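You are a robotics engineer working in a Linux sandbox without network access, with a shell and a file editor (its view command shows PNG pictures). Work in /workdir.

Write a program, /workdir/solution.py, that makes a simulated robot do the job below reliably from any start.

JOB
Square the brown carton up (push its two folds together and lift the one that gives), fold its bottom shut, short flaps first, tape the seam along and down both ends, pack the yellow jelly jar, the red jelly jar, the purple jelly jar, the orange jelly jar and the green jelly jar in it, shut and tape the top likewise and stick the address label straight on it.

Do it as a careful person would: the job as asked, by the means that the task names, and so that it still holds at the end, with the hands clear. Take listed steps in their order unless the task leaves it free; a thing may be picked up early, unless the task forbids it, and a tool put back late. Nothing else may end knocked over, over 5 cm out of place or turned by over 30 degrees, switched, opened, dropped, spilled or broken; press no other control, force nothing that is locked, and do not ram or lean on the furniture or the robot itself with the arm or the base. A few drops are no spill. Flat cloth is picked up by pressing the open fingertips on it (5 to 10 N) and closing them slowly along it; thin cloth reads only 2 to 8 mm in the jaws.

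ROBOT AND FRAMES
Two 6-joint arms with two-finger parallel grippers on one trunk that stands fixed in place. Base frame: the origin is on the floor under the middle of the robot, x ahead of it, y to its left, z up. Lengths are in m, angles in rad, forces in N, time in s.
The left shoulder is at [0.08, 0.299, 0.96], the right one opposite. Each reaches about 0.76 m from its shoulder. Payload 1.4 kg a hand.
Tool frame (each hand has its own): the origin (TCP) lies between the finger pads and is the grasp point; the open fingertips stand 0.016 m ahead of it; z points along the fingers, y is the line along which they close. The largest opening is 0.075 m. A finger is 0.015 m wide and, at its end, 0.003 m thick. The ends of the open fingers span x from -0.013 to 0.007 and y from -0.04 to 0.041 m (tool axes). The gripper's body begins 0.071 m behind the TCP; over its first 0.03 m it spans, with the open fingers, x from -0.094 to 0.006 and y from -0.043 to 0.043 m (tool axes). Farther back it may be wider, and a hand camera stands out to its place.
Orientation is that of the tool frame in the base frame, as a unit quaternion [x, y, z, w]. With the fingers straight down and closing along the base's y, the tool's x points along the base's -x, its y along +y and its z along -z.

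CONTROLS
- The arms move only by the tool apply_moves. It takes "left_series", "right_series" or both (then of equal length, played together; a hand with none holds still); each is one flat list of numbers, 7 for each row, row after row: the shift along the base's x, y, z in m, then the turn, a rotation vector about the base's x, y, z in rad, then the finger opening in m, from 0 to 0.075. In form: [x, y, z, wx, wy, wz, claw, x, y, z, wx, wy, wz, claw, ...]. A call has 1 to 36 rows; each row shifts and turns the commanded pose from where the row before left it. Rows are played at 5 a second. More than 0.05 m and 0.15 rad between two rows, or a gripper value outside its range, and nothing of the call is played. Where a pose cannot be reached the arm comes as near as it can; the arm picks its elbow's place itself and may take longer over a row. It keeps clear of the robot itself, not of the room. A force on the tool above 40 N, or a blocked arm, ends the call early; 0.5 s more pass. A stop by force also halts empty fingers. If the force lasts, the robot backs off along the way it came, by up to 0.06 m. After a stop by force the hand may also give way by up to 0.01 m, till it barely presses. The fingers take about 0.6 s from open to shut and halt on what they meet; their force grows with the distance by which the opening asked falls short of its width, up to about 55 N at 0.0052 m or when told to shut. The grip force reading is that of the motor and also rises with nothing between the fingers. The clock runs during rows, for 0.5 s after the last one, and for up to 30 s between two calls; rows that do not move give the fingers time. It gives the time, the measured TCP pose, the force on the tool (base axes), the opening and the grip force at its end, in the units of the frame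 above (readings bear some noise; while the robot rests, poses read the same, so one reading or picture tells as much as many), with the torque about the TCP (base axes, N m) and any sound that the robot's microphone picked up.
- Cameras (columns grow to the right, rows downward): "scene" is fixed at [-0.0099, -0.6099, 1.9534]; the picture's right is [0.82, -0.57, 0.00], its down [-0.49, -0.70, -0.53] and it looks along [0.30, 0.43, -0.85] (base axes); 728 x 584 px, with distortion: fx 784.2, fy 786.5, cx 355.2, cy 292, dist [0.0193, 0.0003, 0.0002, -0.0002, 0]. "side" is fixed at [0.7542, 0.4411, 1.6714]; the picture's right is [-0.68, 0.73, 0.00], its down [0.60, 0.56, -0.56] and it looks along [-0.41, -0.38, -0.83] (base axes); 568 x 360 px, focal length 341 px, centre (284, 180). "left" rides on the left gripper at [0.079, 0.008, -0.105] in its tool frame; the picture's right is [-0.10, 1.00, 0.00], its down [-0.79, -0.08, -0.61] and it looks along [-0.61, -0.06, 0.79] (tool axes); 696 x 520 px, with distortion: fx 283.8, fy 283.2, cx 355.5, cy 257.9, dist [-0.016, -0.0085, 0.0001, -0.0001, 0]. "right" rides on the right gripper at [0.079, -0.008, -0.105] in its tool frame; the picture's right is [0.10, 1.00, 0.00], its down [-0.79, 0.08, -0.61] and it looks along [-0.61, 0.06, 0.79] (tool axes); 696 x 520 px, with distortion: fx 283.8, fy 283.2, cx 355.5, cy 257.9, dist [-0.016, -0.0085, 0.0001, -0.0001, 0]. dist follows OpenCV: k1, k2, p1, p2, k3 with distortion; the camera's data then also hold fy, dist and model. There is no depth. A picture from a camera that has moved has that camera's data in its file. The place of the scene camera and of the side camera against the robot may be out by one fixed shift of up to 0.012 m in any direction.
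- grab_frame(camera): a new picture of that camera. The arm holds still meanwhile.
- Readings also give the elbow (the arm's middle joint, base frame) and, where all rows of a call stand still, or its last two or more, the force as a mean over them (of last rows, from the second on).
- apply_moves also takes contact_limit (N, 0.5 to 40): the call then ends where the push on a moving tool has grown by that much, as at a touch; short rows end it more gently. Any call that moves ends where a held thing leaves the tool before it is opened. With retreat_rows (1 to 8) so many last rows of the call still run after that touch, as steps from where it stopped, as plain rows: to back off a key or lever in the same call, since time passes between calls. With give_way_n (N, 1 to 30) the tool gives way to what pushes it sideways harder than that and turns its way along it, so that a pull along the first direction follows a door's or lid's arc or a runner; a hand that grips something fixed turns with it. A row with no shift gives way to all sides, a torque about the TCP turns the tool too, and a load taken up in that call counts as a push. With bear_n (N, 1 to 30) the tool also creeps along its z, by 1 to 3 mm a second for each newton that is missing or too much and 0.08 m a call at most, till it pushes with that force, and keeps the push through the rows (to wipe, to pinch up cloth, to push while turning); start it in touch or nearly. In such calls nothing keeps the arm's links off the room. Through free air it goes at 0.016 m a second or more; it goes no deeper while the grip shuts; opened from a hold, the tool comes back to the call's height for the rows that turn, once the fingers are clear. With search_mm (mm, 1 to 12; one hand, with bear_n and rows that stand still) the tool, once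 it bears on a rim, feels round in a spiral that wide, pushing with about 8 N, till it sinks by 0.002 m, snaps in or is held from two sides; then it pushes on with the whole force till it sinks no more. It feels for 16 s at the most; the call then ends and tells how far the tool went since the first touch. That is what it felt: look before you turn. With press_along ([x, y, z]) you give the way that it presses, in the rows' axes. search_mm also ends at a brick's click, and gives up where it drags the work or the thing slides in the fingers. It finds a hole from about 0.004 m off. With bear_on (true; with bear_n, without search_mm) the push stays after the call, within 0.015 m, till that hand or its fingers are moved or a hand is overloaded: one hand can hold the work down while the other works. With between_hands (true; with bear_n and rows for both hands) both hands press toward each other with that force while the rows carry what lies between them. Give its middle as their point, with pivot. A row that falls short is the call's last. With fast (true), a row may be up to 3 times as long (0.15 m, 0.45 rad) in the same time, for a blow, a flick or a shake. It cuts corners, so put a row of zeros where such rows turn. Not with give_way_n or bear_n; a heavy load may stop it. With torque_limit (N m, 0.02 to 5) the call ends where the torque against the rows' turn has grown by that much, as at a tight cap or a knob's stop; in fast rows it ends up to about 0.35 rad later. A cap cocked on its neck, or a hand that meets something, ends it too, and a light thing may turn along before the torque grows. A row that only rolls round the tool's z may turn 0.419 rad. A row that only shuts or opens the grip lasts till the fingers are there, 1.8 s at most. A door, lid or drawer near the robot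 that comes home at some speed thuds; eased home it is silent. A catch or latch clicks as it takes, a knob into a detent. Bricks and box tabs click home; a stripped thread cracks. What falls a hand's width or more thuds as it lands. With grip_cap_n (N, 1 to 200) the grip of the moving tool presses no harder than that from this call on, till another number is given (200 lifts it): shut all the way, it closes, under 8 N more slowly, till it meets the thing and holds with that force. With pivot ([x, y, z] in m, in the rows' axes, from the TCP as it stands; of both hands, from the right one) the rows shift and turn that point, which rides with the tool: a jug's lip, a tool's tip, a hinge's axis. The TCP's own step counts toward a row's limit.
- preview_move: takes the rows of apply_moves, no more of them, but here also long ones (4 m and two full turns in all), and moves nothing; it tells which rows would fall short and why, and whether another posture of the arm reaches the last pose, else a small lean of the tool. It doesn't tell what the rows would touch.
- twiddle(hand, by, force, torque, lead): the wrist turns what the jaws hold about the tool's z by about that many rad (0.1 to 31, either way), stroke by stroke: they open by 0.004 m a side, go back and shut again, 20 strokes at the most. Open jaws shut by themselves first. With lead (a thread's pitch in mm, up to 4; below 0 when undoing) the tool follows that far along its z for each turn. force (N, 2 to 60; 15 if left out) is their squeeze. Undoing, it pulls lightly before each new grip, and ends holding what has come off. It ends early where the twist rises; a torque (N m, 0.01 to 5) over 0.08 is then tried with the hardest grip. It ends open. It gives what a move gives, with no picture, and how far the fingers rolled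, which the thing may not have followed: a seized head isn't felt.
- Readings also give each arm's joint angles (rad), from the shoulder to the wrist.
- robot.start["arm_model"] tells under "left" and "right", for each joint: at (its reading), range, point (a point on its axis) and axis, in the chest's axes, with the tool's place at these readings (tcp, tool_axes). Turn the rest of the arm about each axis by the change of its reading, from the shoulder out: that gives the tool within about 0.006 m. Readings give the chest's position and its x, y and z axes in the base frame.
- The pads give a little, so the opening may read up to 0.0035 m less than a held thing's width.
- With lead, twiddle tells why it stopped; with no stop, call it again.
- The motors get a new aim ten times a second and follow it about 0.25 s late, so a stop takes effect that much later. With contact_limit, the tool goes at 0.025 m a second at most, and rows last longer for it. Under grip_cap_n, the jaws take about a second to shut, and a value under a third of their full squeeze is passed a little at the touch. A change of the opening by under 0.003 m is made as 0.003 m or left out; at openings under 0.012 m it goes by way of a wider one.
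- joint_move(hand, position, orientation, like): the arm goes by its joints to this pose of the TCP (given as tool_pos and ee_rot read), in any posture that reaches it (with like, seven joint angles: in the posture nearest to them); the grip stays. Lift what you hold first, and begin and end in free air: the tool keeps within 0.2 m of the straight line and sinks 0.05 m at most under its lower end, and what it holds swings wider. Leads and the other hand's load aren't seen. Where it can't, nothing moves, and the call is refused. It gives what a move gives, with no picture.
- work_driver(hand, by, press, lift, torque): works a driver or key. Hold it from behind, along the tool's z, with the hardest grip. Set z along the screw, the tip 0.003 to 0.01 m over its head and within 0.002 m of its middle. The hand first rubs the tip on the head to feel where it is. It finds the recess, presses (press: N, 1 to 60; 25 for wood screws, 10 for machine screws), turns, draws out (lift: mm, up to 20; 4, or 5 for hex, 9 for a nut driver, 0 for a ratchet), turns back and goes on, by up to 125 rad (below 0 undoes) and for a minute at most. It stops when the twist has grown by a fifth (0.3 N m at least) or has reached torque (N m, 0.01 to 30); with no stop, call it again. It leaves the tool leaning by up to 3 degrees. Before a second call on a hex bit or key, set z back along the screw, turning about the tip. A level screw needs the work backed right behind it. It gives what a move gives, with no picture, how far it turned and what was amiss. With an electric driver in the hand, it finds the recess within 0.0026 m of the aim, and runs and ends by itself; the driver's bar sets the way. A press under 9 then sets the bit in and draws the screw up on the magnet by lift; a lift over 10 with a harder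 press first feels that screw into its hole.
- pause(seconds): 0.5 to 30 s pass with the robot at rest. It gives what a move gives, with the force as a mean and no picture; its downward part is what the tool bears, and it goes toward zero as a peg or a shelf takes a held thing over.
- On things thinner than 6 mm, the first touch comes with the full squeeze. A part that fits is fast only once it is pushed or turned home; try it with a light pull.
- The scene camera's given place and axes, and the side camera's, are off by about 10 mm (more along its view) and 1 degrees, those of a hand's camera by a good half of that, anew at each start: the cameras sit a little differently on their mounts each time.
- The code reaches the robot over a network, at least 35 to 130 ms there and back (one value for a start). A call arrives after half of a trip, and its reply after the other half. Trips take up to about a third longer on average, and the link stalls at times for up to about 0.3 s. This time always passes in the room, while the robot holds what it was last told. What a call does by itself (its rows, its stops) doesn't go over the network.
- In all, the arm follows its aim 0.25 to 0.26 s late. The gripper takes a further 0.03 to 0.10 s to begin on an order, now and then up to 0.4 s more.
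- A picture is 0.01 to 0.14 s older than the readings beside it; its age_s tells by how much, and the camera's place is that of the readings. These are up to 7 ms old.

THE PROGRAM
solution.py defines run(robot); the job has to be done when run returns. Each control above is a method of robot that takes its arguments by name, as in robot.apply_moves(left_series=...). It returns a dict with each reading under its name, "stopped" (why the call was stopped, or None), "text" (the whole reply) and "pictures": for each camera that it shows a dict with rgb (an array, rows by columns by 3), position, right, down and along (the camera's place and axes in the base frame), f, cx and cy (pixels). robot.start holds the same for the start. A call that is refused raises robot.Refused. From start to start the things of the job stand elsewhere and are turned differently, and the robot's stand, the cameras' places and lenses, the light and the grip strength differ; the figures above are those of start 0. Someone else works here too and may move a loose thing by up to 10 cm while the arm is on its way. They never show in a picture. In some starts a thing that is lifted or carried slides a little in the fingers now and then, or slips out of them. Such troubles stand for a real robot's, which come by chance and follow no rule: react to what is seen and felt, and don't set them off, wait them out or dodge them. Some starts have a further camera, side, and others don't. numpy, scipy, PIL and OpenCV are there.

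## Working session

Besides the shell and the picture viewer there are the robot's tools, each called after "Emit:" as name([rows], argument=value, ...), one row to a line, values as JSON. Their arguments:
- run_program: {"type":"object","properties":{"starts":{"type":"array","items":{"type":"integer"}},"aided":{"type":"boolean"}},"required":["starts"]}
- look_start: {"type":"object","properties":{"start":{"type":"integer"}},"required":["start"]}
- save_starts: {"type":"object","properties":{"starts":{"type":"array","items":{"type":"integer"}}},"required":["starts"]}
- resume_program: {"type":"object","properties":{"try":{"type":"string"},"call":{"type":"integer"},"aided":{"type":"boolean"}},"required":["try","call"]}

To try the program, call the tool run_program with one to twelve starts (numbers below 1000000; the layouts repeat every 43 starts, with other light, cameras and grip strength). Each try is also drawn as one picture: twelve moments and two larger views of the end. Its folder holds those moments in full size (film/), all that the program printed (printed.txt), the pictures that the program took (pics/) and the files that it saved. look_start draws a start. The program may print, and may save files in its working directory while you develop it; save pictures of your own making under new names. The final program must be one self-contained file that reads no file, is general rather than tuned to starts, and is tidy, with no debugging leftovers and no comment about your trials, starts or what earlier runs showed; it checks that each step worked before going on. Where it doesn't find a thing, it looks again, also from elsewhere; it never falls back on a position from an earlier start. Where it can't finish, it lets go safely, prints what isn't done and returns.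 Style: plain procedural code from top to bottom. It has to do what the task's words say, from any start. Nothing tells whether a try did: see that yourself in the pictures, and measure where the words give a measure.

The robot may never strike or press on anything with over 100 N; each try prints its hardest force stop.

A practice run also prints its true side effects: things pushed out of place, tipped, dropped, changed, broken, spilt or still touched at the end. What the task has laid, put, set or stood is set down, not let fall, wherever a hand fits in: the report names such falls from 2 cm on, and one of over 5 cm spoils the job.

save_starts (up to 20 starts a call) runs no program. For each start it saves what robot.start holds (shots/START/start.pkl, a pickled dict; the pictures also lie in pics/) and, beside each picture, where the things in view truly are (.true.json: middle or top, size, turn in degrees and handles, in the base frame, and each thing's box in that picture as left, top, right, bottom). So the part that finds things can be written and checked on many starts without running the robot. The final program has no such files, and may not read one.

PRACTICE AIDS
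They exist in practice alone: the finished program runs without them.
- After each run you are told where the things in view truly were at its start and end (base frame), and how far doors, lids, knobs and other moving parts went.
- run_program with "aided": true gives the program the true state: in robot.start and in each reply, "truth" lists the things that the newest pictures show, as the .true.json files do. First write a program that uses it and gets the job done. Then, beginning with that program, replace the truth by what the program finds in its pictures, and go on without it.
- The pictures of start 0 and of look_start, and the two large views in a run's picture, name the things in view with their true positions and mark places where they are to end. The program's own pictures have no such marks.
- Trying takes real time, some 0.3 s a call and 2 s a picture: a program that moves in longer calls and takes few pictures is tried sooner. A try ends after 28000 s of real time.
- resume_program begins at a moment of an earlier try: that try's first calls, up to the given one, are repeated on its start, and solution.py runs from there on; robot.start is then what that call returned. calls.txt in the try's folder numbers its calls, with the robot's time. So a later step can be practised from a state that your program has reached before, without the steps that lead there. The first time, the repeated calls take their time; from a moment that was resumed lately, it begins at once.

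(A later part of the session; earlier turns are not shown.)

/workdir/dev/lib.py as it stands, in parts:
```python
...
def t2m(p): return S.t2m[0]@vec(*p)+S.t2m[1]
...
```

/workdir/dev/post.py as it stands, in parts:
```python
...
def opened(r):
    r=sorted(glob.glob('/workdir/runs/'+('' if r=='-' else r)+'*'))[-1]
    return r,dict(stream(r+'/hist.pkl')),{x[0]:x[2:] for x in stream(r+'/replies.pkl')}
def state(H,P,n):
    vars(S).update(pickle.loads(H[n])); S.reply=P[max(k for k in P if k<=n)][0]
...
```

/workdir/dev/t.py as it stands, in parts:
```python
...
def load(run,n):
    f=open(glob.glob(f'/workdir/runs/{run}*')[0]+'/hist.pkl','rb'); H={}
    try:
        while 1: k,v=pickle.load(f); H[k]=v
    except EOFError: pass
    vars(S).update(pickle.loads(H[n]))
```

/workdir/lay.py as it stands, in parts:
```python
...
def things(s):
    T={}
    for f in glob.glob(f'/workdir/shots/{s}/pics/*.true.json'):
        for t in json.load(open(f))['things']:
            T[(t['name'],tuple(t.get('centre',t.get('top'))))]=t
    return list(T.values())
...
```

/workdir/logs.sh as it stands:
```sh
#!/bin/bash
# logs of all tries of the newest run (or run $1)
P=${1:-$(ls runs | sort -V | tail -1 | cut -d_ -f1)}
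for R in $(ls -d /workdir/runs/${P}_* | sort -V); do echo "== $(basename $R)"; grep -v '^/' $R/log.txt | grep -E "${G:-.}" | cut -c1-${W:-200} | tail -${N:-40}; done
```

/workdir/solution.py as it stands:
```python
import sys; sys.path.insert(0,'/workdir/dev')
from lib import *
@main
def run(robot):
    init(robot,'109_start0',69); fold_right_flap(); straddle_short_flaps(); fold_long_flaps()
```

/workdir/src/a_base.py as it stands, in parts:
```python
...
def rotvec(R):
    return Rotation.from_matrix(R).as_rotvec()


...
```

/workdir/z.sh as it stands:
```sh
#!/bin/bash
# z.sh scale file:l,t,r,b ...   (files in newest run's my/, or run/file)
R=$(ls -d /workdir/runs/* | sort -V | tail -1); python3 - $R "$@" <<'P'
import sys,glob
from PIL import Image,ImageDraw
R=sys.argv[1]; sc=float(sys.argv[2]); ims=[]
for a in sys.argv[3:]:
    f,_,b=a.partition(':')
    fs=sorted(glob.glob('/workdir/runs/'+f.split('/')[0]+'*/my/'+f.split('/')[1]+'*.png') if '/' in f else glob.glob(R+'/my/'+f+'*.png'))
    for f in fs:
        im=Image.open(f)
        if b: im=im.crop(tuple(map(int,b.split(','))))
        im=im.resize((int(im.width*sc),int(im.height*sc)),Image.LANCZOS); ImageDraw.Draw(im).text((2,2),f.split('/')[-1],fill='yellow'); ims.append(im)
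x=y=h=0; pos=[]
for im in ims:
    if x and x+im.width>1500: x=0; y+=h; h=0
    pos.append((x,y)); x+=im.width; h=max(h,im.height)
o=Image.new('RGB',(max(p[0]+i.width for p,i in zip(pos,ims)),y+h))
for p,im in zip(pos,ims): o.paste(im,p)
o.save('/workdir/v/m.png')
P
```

Emit:
resume_program(try="runs/109_start0", call=69, aided=true)

```text
start 0: the program ran to its end; ended at 261 s after 88 calls; force stops 0; side effects: pc carton back bottom is still touched; pc carton front bottom is still touched; picture: runs/113_start0/film.png
truly, at the start (base frame, m): brown carton middle [0.471, 0.103, 0.742], turned -99.0 degrees; jelly jar middle [0.396, 0.29, 0.772], turned 55.0 degrees; brown carton inside top [0.427, 0.11, 0.818], turned -99.0 degrees; jelly jar middle [0.346, 0.448, 0.772], turned -96.0 degrees; jelly jar middle [0.46, 0.433, 0.772], turned 130.0 degrees; jelly jar middle [0.391, -0.45, 0.772], turned 171.0 degrees; jelly jar middle [0.492, -0.428, 0.772], turned 122.0 degrees; address label middle [0.542, 0.301, 0.815], turned -89.0 degrees; brown carton left bottom flap middle [0.393, 0.151, 0.748], turned to 0.0 degrees (shut 90.0, open 0.0); brown carton front bottom flap middle [0.383, 0.117, 0.742], turned to 0.0 degrees (shut 90.0, open 0.0); brown carton left wall middle [0.477, 0.138, 0.748], turned to 2.0 degrees (shut 90.0, open 0.0); label feeder middle [0.568, 0.302, 0.777], turned -89.0 degrees; red tape gun middle [0.499, -0.254, 0.769], turned 5.0 degrees; brown carton left top flap middle [0.561, 0.124, 0.748], turned to 0.0 degrees (shut 90.0, open 0.0); parcel twine middle [0.61, -0.44, 0.778], turned -90.0 degrees; brown carton front top flap middle [0.559, 0.089, 0.742], turned to 0.0 degrees (shut 90.0, open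 0.0)
truly, at the end (base frame, m): brown carton middle [0.374, 0.07, 0.866], turned -129.0 degrees; jelly jar middle [0.396, 0.29, 0.772], turned 55.0 degrees; brown carton inside top [0.433, 0.021, 0.911], turned -129.0 degrees; jelly jar middle [0.346, 0.448, 0.772], turned -96.0 degrees; jelly jar middle [0.46, 0.433, 0.772], turned 130.0 degrees; jelly jar middle [0.391, -0.45, 0.772], turned 171.0 degrees; jelly jar middle [0.492, -0.428, 0.772], turned 122.0 degrees; address label middle [0.542, 0.301, 0.815], turned -89.0 degrees; brown carton left bottom flap middle [0.479, 0.078, 0.913], turned to 90.0 degrees (shut 90.0, open 0.0); brown carton front bottom flap middle [0.403, 0.046, 0.917], turned to 90.3 degrees (shut 90.0, open 0.0); brown carton back bottom flap middle [0.462, -0.005, 0.92], turned to 85.6 degrees (shut 90.0, open 0.0); brown carton left wall middle [0.504, 0.107, 0.866], turned to 88.9 degrees (shut 90.0, open 0.0); brown carton right bottom flap middle [0.386, -0.037, 0.913], turned to 90.0 degrees (shut 90.0, open 0.0); brown carton back wall middle [0.491, -0.029, 0.866], turned to 91.1 degrees (shut 90.0, open 0.0); brown carton right wall middle [0.361, -0.066, 0.866], turned to 88.9 degrees (shut 90.0, open 0.0); brown carton left top flap middle [0.504, 0.107, 0.782], turned to -1.2 degrees (shut 90.0, open 0.0)
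truly, parts that move: brown carton left bottom flap turns from 90 (shut) to 0 (open) degrees: 0 at the start, 0 to 99.4 on the way, 90 at the end; brown carton front bottom flap turns from 90 (shut) to 0 (open) degrees: 0 at the start, -8.4 to 90.3 on the way, 90.3 at the end; brown carton left wall turns from 90 (shut) to 0 (open) degrees: 2 at the start, 2 to 90.6 on the way, 88.9 at the end; brown carton left top flap turns from 90 (shut) to 0 (open) degrees: 0 at the start, -1.2 to 0 on the way, -1.2 at the end; brown carton front top flap turns from 90 (shut) to 0 (open) degrees: 0 at the start, -5.1 to 1.5 on the way, -5.1 at the end; brown carton back bottom flap turns from 90 (shut) to 0 (open) degrees: -3.1 at the start, -4.8 to 90.3 on the way, 85.6 at the end; brown carton right bottom flap turns from 90 (shut) to 0 (open) degrees: -1.4 at the start, -1.4 to 111.6 on the way, 90 at the end; brown carton back wall turns from 90 (shut) to 0 (open) degrees: 100.3 at the start, 89.4 to 100.3 on the way, 91.1 at the end
```

```bash
cd /workdir && ./logs.sh && python3 dev/post.py - 92 104 | cut -c1-190
```

```text
== 113_start0
75: fold 1 [ 47.5 -36.5 -7.3] bb-4 fb-8 lb48 rb101 rw87
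81: fold 1 [69. 6.3 -3.8] bb-5 fb-8 lb48 rb102 rw87
88: see 0.63 (0.427,0.025) t0 y-128 s87 [ 48 102 0 -5] | err[-1 1 2] y0.1 s0 t90 bb-5 lb48 rb102 rw87
93: fold 0 [-19.4 -30.3 5. ] bb-5 lb92 rb112 rw87
105: see 0.60 (0.425,0.022) t0 y-128 s87 [98 99 -3 -5] | err[2 2 2] y0.4 s0 t90 bb-5 lb99 rb100 rw87
124: fold 2 [ 2.5 -16.9 3.3] bb47 fb90 lb90 rb90 rw89
132: see 0.55 (0.429,0.019) t0 y-129 s87 [90 90 91 31] | err[0 0 2] y-0.3 s-2 t90 bb32 fb90 ft-3 lb90 rb90 rw89
140: fold 3 [71.6 17.5 4.4] bb90 fb90 lb90 rb90 rw89
146: see 0.50 (0.426,0.022) t0 y-128 s87 [90 90 52 93] | err[-1 1 2] y0.0 s-2 t90 bb90 fb53 lb90 rb90 rw89
152: fold 2 [-65.5 -4.1 3.8] bb90 fb90 lb90 rb90 rw89
157: see 0.58 (0.426,0.022) t0 y-128 s87 [90 90 92 91] | err[0 1 2] y0.4 s-1 t90 bb86 fb90 lb90 rb90 rw89
end 157 260
92 fold L[-19 -30 13] e[-3 -2 -4] r1 F[-1 0 3] o75 R[77 6 -5] e[0 1 0] r0 F[-1 1 6] o0 | err[-1 2 2] y0.1 s0 t90 bb-5 lb84 rb104 rw87
93 fold L[-19 -30 5] e[-4 -2 -1] r1 F[1 1 3] o75 R[78 5 -8] e[1 1 -3] r1 F[-1 0 6] o0 | err[-1 2 2] y0.1 s0 t90 bb-5 lb92 rb112 rw87
94 straddle_sho L[-15 -29 0] e[-11 -1 -3] r2 F[-1 0 3] o75 | err[-1 2 2] y0.1 s0 t90 bb-5 lb97 rb112 rw87
95 straddle_sho L[-12 -30 -7] e[-10 -2 -2] r2 F[-1 2 3] o75 | err[-1 2 2] y0.1 s0 t90 bb-5 lb98 rb112 rw87
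96 settle L[-8 -30 -9] e[-6 -2 -4] r2 F[-1 2 3] o75 | err[-1 2 2] y0.1 s0 t90 bb-5 lb98 rb112 rw87
97 settle L[-5 -30 -10] e[-3 -2 -5] r1 F[-2 -5 2] o75 | err[-1 2 2] y0.1 s0 t90 bb-5 lb99 rb112 rw87
98 settle L[-3 -30 -10] e[-1 -2 -5] r1 F[-1 0 2] o75 | err[-1 2 2] y0.1 s0 t90 bb-5 lb99 rb112 rw87
99 settle | err[-1 2 2] y0.1 s0 t90 bb-5 lb99 rb112 rw87
100 settle | err[-1 2 2] y0.1 s0 t90 bb-5 lb99 rb112 rw87
101 ease R[74 6 -3] e[-3 1 2] r1 F[1 -2 0] o0 | err[-1 2 2] y0.1 s0 t90 bb-5 lb99 rb100 rw87
102 straddle_sho R[148 18 58] e[-2 -2 -2] r1 F[0 1 -2] o40 | err[-1 2 2] y0.1 s0 t90 bb-5 lb99 rb100 rw87
```

```bash
cd /workdir
for r in 092 095 096; do for d in runs/${r}_*; do echo "== $d"; tail -n +4 $d/solution.py; done; done
```

```text
== runs/092_start17
def run(robot):
    init(robot,'050',87); D.quiet=True
    move(L,tp(L,-0.01,0,0.03,cR(0,5,-90),0.06,cv(0,0,-6)),tp(L,-0.01,0,0.065,cR(0,9,-90),0.075),tp(L,-0.065,0,0.065,cR(0,12,-90),0.075),speed=0.06); settle(L)
    roof(-0.065,steps=((0.042,10,12),(0.035,9,14),(0.025,8,15),(0.015,7,16),(0.005,7,16),(0.004,7,15))); both()
    getgun2(); grab('scene'); retruth(); u=S.A[:,0]
    G=gun_axes(-u,EZ,118)
    move(R_,*swing(R_,hpose(R_,cf(0.17,0,0.0),G)),hpose(R_,cf(0.145,0,-0.042),G)); settle(R_); hst(R_,'hover'); grab(R_)
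    b=np.zeros(3); r=lambda *p,**k: rollers(R_,p,b,-u,L,**k)
    r((0.125,-0.042,118,0,0),tag='touch')
    r((0.124,-0.042,118,-5,0),tag='press')
    r((0.124,-0.03,118,-5,0),tag='up'); r((0.124,-0.018,118,-5,0),tag='up'); r((0.124,-0.006,118,-4,0),tag='up')
    r((0.121,0.008,120,-1.5,-1.5),(0.11,0.0145,120,0,-2),tag='corner')
    r((0.105,0.0145,120,0,-4),tag='top')
    for x in (0.08,0.05,0.02): r((x,0.0145,120,0,-4),tag='top')
    grab('scene')
    r((0.02,0.0145,126,0,-4),tag='tilt'); r((0.02,0.0145,132,0,-4),tag='tilt'); r((0.02,0.03,132,0,0),tag='lift'); r((0.08,0.05,130,0,0),tag='back')
    grab('scene'); log(tsum())
== runs/095_start17
def run(robot):
    init(robot,'092',106); D.quiet=True; u=S.A[:,0]; droop(R_,3.3)
    strip(R_,1,0.02)
    move(L,pose(L,push=NO_PUSH),tp(L,-0.065,0,0.06,S.aim[L][1]),speed=0.05)
    move(L,*swing(L,pose(L,vec(0.33,0.3,1.05),pointing(-40,45,0),0.06)))
    grab('scene'); log(tsum())
    handover(R_,L); grab('scene'); retruth(); u=S.A[:,0]
    G=gun_axes(u,EZ,115)
    move(L,*swing(L,hpose(L,cf(-0.16,0,0.06),G)),hpose(L,cf(-0.15,0,-0.04),G)); hst(L,'hover')
    Q=cR(90,35,0)
    move(R_,*swing(R_,tp(R_,0.075,0,0.06,Q,0.04))); grab(R_); move(R_,tp(R_,0.075,0,0.008,Q),tp(R_,0.075,0,0.004,Q,0.04,cv(0,0,-16)),speed=0.05)
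    strip(L,-1,-0.04,115)
    move(R_,pose(R_,push=NO_PUSH),tp(R_,0.085,0,0.06,Q),tp(R_,0.16,0,0.16,Q),speed=0.08); grab(R_); grab('scene'); grab('side')
== runs/096_start17
def run(robot):
    init(robot,'095',166); D.quiet=True
    move(R_,*swing(R_,pose(R_,vec(0.33,-0.3,1.05),pointing(40,45,0),0.06)))
    handover(L,R_); move(L,*swing(L,pose(L,vec(0.36,0.3,1.0),pointing(-40,45,0),0.0))); putgun(); grab('scene'); log(tgun()); retruth(); D.quiet=False
    g={L:sqgrip(L,80,40,90),R_:sqgrip(R_,76,40,270)}; c=cf(0,0,-0.05); A=S.A
    pre=squeeze(c+EZ*0.06,A,g,gap=0.04); move_both({h:swing(h,pre[h]) for h in HANDS})
    move_both(paths(squeeze(c,A,g,gap=0.02)),speed=0.1); settle(L,R_)
    move_both(paths(squeeze(c,A,g),squeeze(c,A,g,7),squeeze(c,A,g,7)),speed=0.04); grab('scene')
    st=lambda a,x,y,z,az,f=7,gap=0: squeeze(vec(x,y,T+z),rot_z(rad(az))@rot_x(-rad(a)),g,f,gap)
    az=np.degrees(np.arctan2(A[1,0],A[0,0]))
    move_both(paths(st(0,c[0],c[1],0.18,az)),speed=0.06)
    move_both(paths(st(22,0.44,0.02,0.2,(az-100)/2),st(45,0.44,0,0.2,-100)),speed=0.06); grab('scene')
    move_both(paths(st(68,0.43,0,0.19,-92),st(90,0.435,0,0.15,-90)),speed=0.06); grab('scene')
    move_both(paths(st(90,0.435,0,0.078,-90)),speed=0.05)
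    move_both(paths(st(90,0.435,0,0.078,-90,0),st(90,0.435,0,0.078,-90,0,0.02),st(90,0.435,0,0.16,-90,0,0.04)),speed=0.05); grab('scene'); grab('side')
```

```bash
cd /workdir && cat runs/092_start17/log.txt | cut -c1-170 | tail -22; echo; cat runs/095_start17/log.txt | cut -c1-170; ls runs/095_start17/my | tr '\n' ' '; grep -n "def strip\|def handover\|def getgun2\|def putgun\|def hpose\|def rollers" -r dev /tmp/*.py 2>/dev/null | head
```

```text
   L [-0.063 -0.019  0.002] R [0.154 0.042 0.093]
  frame [ 0.003  0.001 -0.   ] -129.0
  !reserve right -0.01 [ 1.3  -0.18  2.12  1.55 -1.13 -0.66]
104 hover [143   0 -41] phi 61 gz [-0.  0.] F [-1  1 -4] ([0.004, -0.0], -129.0, 44.0, 92) 
106 touch [127   0 -44] phi 62 gz [-0.01  0.  ] F [ 1  1 -5] ([0.005, -0.001], -129.0, 44.0, 92) 
107 press [125  -7 -50] phi 62 gz [0.   0.03] F [ 7  1 -5] ([0.006, -0.0], -129.0, 43.0, 92) 
108 up [124  -4 -34] phi 62 gz [-0.    0.03] F [ 5 -2 -5] ([0.008, 0.003], -129.0, 43.0, 92) 
109 up [123  -3 -21] phi 62 gz [0.   0.03] F [ 5  0 -5] ([0.011, 0.005], -129.0, 44.0, 92) 
110 up [102   0  12] phi 57 gz [-0.01  0.03] F [ 0  2 -5] ([0.008, 0.004], -129.0, 46.0, 91) 
111 corner [110   7  12] phi 60 gz [-0.01  0.  ] F [-1 -2 -1] ([0.01, 0.006], -129.0, 46.0, 92) 
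112 top [111   8  10] phi 61 gz [-0.01 -0.  ] F [ 1  1 -2] ([0.009, 0.005], -129.0, 46.0, 92) 
113 top [82 -1 10] phi 61 gz [-0. -0.] F [ 2  2 -2] ([0.0, -0.003], -129.0, 47.0, 92) rip
114 top [50  0  9] phi 61 gz [-0. -0.] F [ 4  2 -1] ([0.0, -0.003], -129.0, 47.0, 92) rip
115 top [21 -1  9] phi 61 gz [-0. -0.] F [ 3  0 -1] ([-0.0, -0.004], -129.0, 47.0, 91) rip
117 tilt [17  4  8] phi 55 gz [-0.01 -0.  ] F [-3 -2  1] ([0.003, -0.0], -129.0, 48.0, 91) 
118 tilt [22  3  6] phi 50 gz [-0.   -0.01] F [-2  0  0] ([0.003, -0.001], -129.0, 48.0, 91) 
119 lift [14 -3 28] phi 48 gz [-0.    0.01] F [ 3  3 -6] ([0.001, -0.004], -129.0, 47.0, 91) 
120 back [76  1 51] phi 50 gz [-0.01 -0.  ] F [ 0  0 -4] ([0.004, -0.003], -129.0, 45.0, 92) 
C[0.364 0.079 0.866] y-129 t90 bb:90 bw:91 fb:90 lb:90 lt:-1 lw:89 rb:90

107 off [134   5 -39] phi 62 gz [-0.01 -0.01] F [-2 -1 -4] ([0.005, 0.004], -129.0, 49.0, 90) 
108 press [126  -5 -44] phi 62 gz [-0.    0.02] F [ 9  2 -6] ([0.003, 0.002], -129.0, 50.0, 90) rip
109 up [126  -5 -21] phi 63 gz [-0.    0.02] F [ 6  0 -7] ([0.003, 0.001], -129.0, 50.0, 90) rip
110 up [120  -4  -6] phi 61 gz [-0.    0.02] F [ 1  0 -3] ([0.002, 0.002], -129.0, 50.0, 90) rip
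111 over [119   0  24] phi 58 gz [-0.01  0.01] F [-1  1 -4] ([-0.0, 0.001], -129.0, 51.0, 89) 
113 top [136 -12 -19] phi 66 gz [0.01 0.05] F [-1  0 -2] ([-0.006, -0.0], -129.0, 60.0, 86) 
114 top [125 -11 -31] phi 69 gz [0.02 0.04] F [ 4  1 -6] ([-0.004, 0.0], -129.0, 60.0, 87) snap
115 top [124 -10 -46] phi 75 gz [0.04 0.04] F [ 6  0 -5] ([-0.002, 0.004], -129.0, 63.0, 87) rip
116 top [118  -9 -56] phi 80 gz [0.05 0.03] F [11  2 -6] ([-0.012, -0.008], -126.0, 67.0, 88) 
117 tilt [115  -7 -70] phi 74 gz [0.05 0.04] F [ 4 -1 -3] ([-0.011, -0.007], -126.0, 62.0, 88) 
118 tilt [113  -4 -80] phi 69 gz [0.07 0.02] F [ 4  0 -2] ([-0.013, -0.01], -125.0, 58.0, 89) 
119 tilt [107  -1 -88] phi 63 gz [0.07 0.  ] F [ 3 -3 -3] ([-0.015, -0.016], -124.0, 55.0, 90) 
120 lift [ 96   5 -22] phi 67 gz [ 0.05 -0.02] F [10  2 -6] ([-0.043, -0.049], -118.0, 48.0, 92) 
121 back [53  1 83] phi 46 gz [-0. -0.] F [-1  0 -6] ([-0.057, -0.068], -117.0, 51.0, 89) snap
122 back [ 57  -2 148] phi 30 gz [0. 0.] F [-3 -2 -3] ([-0.063, -0.078], -117.0, 52.0, 89) 
C[0.39 0.076 0.866] y-117 t90 bb:87 fb:89 ft:-0 lb:90 lw:89 rb:90 rw:89
grip [-0.24   0.028  0.005] [-0.424 -0.038  0.78 ] 0.0218
  frame [-0.031  0.022 -0.   ] -117.0
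139 hover [-151   -4  -41] phi 115 gz [ 0.   -0.01] F [-1  1 -1] ([-0.009, -0.015], -117.0, -110.0, 87) 
143 off [-137   -4  -45] phi 116 gz [ 0.   -0.02] F [-3  5 -3] ([-0.008, -0.013], -117.0, -111.0, 87) 
146 press [-134    4  -39] phi 114 gz [-0.02  0.01] F [-7  0 -4] ([-0.006, -0.013], -117.0, -106.0, 86) rip
147 up [-133    2  -18] phi 114 gz [-0.02  0.  ] F [-7  0 -6] ([-0.007, -0.014], -117.0, -106.0, 86) rip
148 up [-132    2   -8] phi 114 gz [-0.02  0.  ] F [-9  4 -3] ([-0.007, -0.014], -117.0, -106.0, 86) 
149 over [-119    1   28] phi 119 gz [0.   0.01] F [ 3 -4 -7] ([-0.006, -0.013], -117.0, -108.0, 86) 
151 top [-112   -2    7] phi 119 gz [-0.01 -0.02] F [ 0 -2 -2] ([-0.008, -0.013], -117.0, -110.0, 87) rip
152 top [-90   0   8] phi 118 gz [-0.02 -0.01] F [-1  1  2] ([-0.007, -0.012], -117.0, -110.0, 87) rip
153 top [-59   0   8] phi 119 gz [-0.02 -0.02] F [-2  2  1] ([-0.007, -0.012], -117.0, -110.0, 87) rip
154 top [-29   0   8] phi 118 gz [-0.02 -0.01] F [-2  2  2] ([-0.007, -0.013], -117.0, -109.0, 87) rip
155 top [ 1 -1  8] phi 118 gz [-0.02 -0.01] F [-2  1  1] ([-0.006, -0.012], -117.0, -110.0, 87) rip
156 top [31  0  9] phi 119 gz [-0.01 -0.01] F [-1  2  2] ([-0.007, -0.012], -117.0, -110.0, 87) rip
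157 tilt [37 -3  6] phi 129 gz [-0.01 -0.02] F [1 1 1] ([-0.007, -0.012], -117.0, -112.0, 88) 
158 tilt [36 -2 14] phi 134 gz [0.01 0.01] F [-1 -1  3] ([-0.007, -0.013], -117.0, -112.0, 86) 
159 tilt [34  5 24] phi 139 gz [0.02 0.05] F [-2  1  4] ([-0.007, -0.012], -117.0, -113.0, 85) 
160 lift [39 -1 38] phi 133 gz [-0.   -0.01] F [ 0 -1 -8] ([-0.01, -0.013], -117.0, -115.0, 89) 
161 back [ 9  0 89] phi 135 gz [0. 0.] F [ 1 -2 -5] ([-0.01, -0.013], -117.0, -114.0, 88) snap
162 back [  1   0 149] phi 150 gz [-0.   -0.01] F [ 2 -1 -5] ([-0.012, -0.014], -117.0, -115.0, 89) 
125_scene.pkl 125_scene.png 133_left.pkl 133_left.png 138_scene.pkl 138_scene.png 141_right.pkl 141_right.png 164_right.pkl 164_right.png 165_scene.pkl 165_scene.png 166_side.pkl 166_side.png 
```

```bash
cd /workdir && ./z.sh 0.72 '095_start17/164_right' '095_start17/165_scene:150,100,620,520' '095_start17/166_side' '095_start17/133_left' '095_start17/141_right' '095_start17/125_scene:150,100,620,520'
```

```text
(no output)
```

View /workdir/v/m.png

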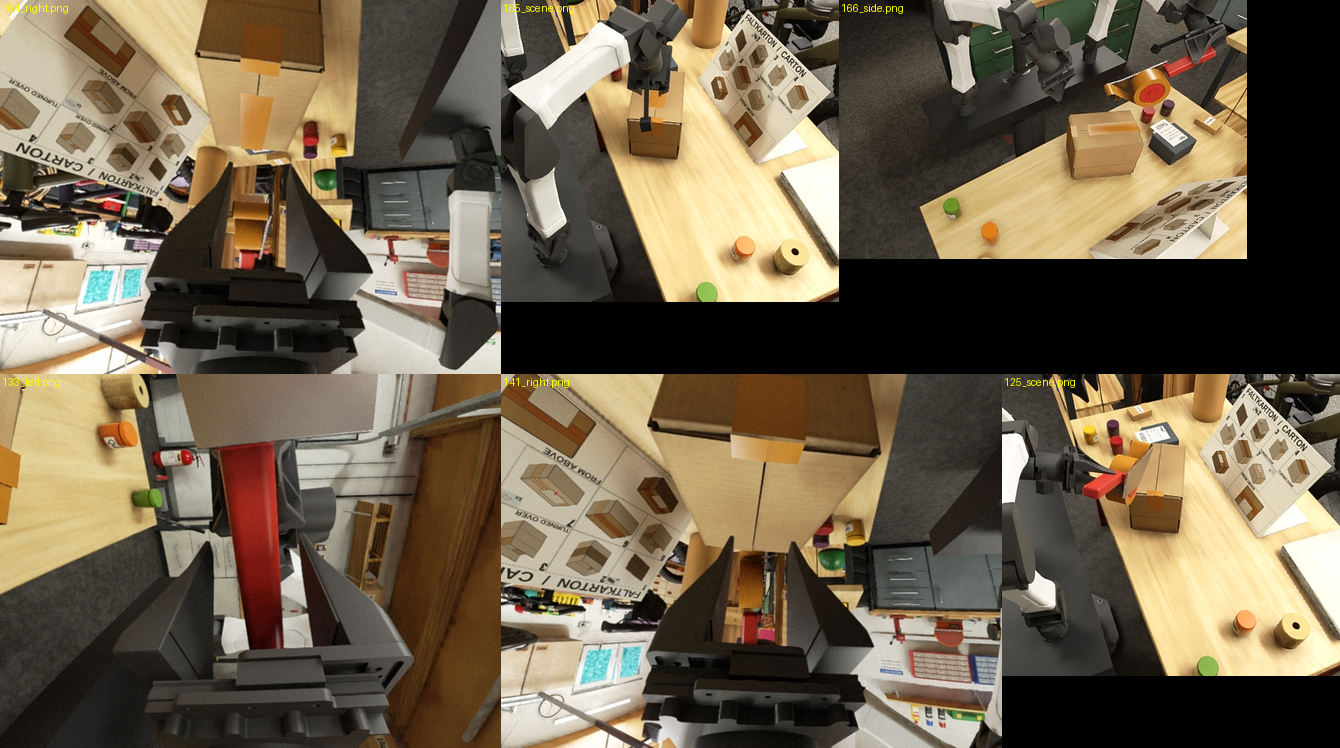

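```bash
cd /workdir && python3 - <<'E'
import sys; sys.path.insert(0,'/workdir/dev')
from post import *
s=json.load(open(glob.glob('/workdir/shots/17/pics/*scene*.true.json')[0])); s=s if isinstance(s,list) else s.get('things',s)
for t in s:
    if 'gun' in t['name'] or 'label' in t['name'] or 'inside' in t['name']: print(t)
print([t for t in s if 'jar' in t['name']][0])
r,H,P=opened('113_start0'); state(H,P,157); g=S.things[GUN]; print(g.p,np.degrees(rotvec(g.R)))
s=json.load(open(glob.glob('/workdir/shots/0/pics/*scene*.true.json')[0])); s=s if isinstance(s,list) else s.get('things',s)
t=[t for t in s if 'gun' in t['name']][0]; print(t); print([(t2m(x)-g.p)@g.R for x in [t['centre']]+t.get('handles',[])])
print(list(S.reply))
E
cat dev/layouts.py
```

```text
{'name': 'brown carton inside', 'top': [0.4, 0.085, 0.818], 'size': [0.208, 0.138], 'yaw': -90.0}
{'name': 'address label', 'centre': [0.54, 0.305, 0.815], 'size': [0.076, 0.114, 0.0], 'yaw': -90.0, 'tilt': 0, 'foot_top_z': [0.814, 0.816], 'box': [334, 172, 384, 200]}
{'name': 'red tape gun', 'centre': [0.489, -0.303, 0.769], 'size': [0.307, 0.125, 0.058], 'yaw': 5.0, 'tilt': 0, 'foot_top_z': [0.74, 0.798], 'handles': [[0.397, -0.328, 0.769]], 'box': [444, 367, 527, 416]}
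{'name': 'label feeder', 'centre': [0.566, 0.305, 0.777], 'size': [0.12, 0.118, 0.075], 'yaw': -90.0, 'tilt': 0, 'foot_top_z': [0.74, 0.815], 'box': [341, 166, 396, 222]}
{'name': 'jelly jar', 'centre': [0.331, 0.439, 0.772], 'size': [0.05, 0.05, 0.065], 'yaw': 65.0, 'tilt': 0, 'foot_top_z': [0.74, 0.805], 'box': [262, 172, 283, 200]}
[ 0.637 -0.286  0.765] [0.    0.    4.287]
{'name': 'red tape gun', 'centre': [0.499, -0.254, 0.769], 'size': [0.307, 0.125, 0.058], 'yaw': 5.0, 'tilt': 0, 'foot_top_z': [0.74, 0.798], 'handles': [[0.407, -0.28, 0.769]], 'box': [414, 338, 570, 461]}
[array([-0.14 ,  0.045, -0.001]), array([-0.233,  0.025, -0.001])]
['stopped', 'text', 'time_s', 'left_tool_pos', 'left_ee_rot', 'left_ft_force', 'left_torque', 'left_opening', 'left_gripper_force', 'left_joint angles', 'left_elbow', 'right_tool_pos', 'right_ee_rot', 'right_ft_force', 'right_torque', 'right_opening', 'right_gripper_force', 'right_joint angles', 'right_elbow', "right joints allow a turn about the tool's z of", 'chest position', 'chest axes', 'truth']
import sys; sys.path.insert(0,'/workdir/dev')
from data import *
TAB=0.734
def layout(s):
    g=lambda n:tr(s,n)
    c=(g('brown carton') or g('brown carton inside'))[0]; b=carton(0,0,TAB,c['yaw'],2,[0]*4,LYING,0); o=vec(*c['centre'][:2])-b.boxes[6][0][:2]
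    b=carton(*o,TAB,c['yaw'],2,[0]*4,LYING,0)
    t=g('red tape gun')[0]; G=rot_z(rad(t['yaw'])); gun=(vec(*t['centre'][:2],TAB+0.03)-G@vec(-0.131,0.04,0),G)
    l=g('address label')[0]; return b,gun,l,[vec(*j['centre'][:2],TAB) for j in g('jelly jar')]
if __name__=='__main__':
    ims=[]; k=260
    P=lambda p:(int((0.62-p[1])*k),int((0.78-p[0])*k))
    def rect(im,m,A,h,col):
        cv2.polylines(im,[cv2.convexHull(np.array([P(m+A@(c*h)) for c in CORNERS]))],True,col,1)
    names={}
    for s in range(43):
        im=np.full((int(0.56*k),int(1.24*k),3),255,np.uint8)
        try: b,gun,l,J=layout(s)
        except Exception as e: print(s,repr(e)); continue
        for bx in b.boxes: rect(im,*bx,(150,100,30))
        for bx in boxes_at(*gun,gun_shape(GUN_DIMS)[1]): rect(im,*bx,(255,0,0))
        for j in J: cv2.circle(im,P(j),6,(0,150,0),-1)
        for t in lay.things(s):
            n=t['name']
            if 'carton' in n or 'jar' in n or 'gun' in n or 'size' not in t: continue
            names.setdefault(n,[]).append(t['size']); rect(im,vec(*(t.get('centre') or t['top'])),rot_z(rad(t['yaw'])),vec(*t['size'])/2,(0,0,255) if 'label' in n else (120,120,120))
        rect(im,vec(0.425,0.02,0),rot_z(rad(-126)),vec(0.11,0.075,0),(255,0,255))
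        cv2.putText(im,str(s),(2,12),0,0.45,(0,0,0)); im[-1]=0; im[:,-1]=0; ims.append(im)
    pack(ims,1620); print({n:(len(v),np.max(v,0)) for n,v in names.items()})
```

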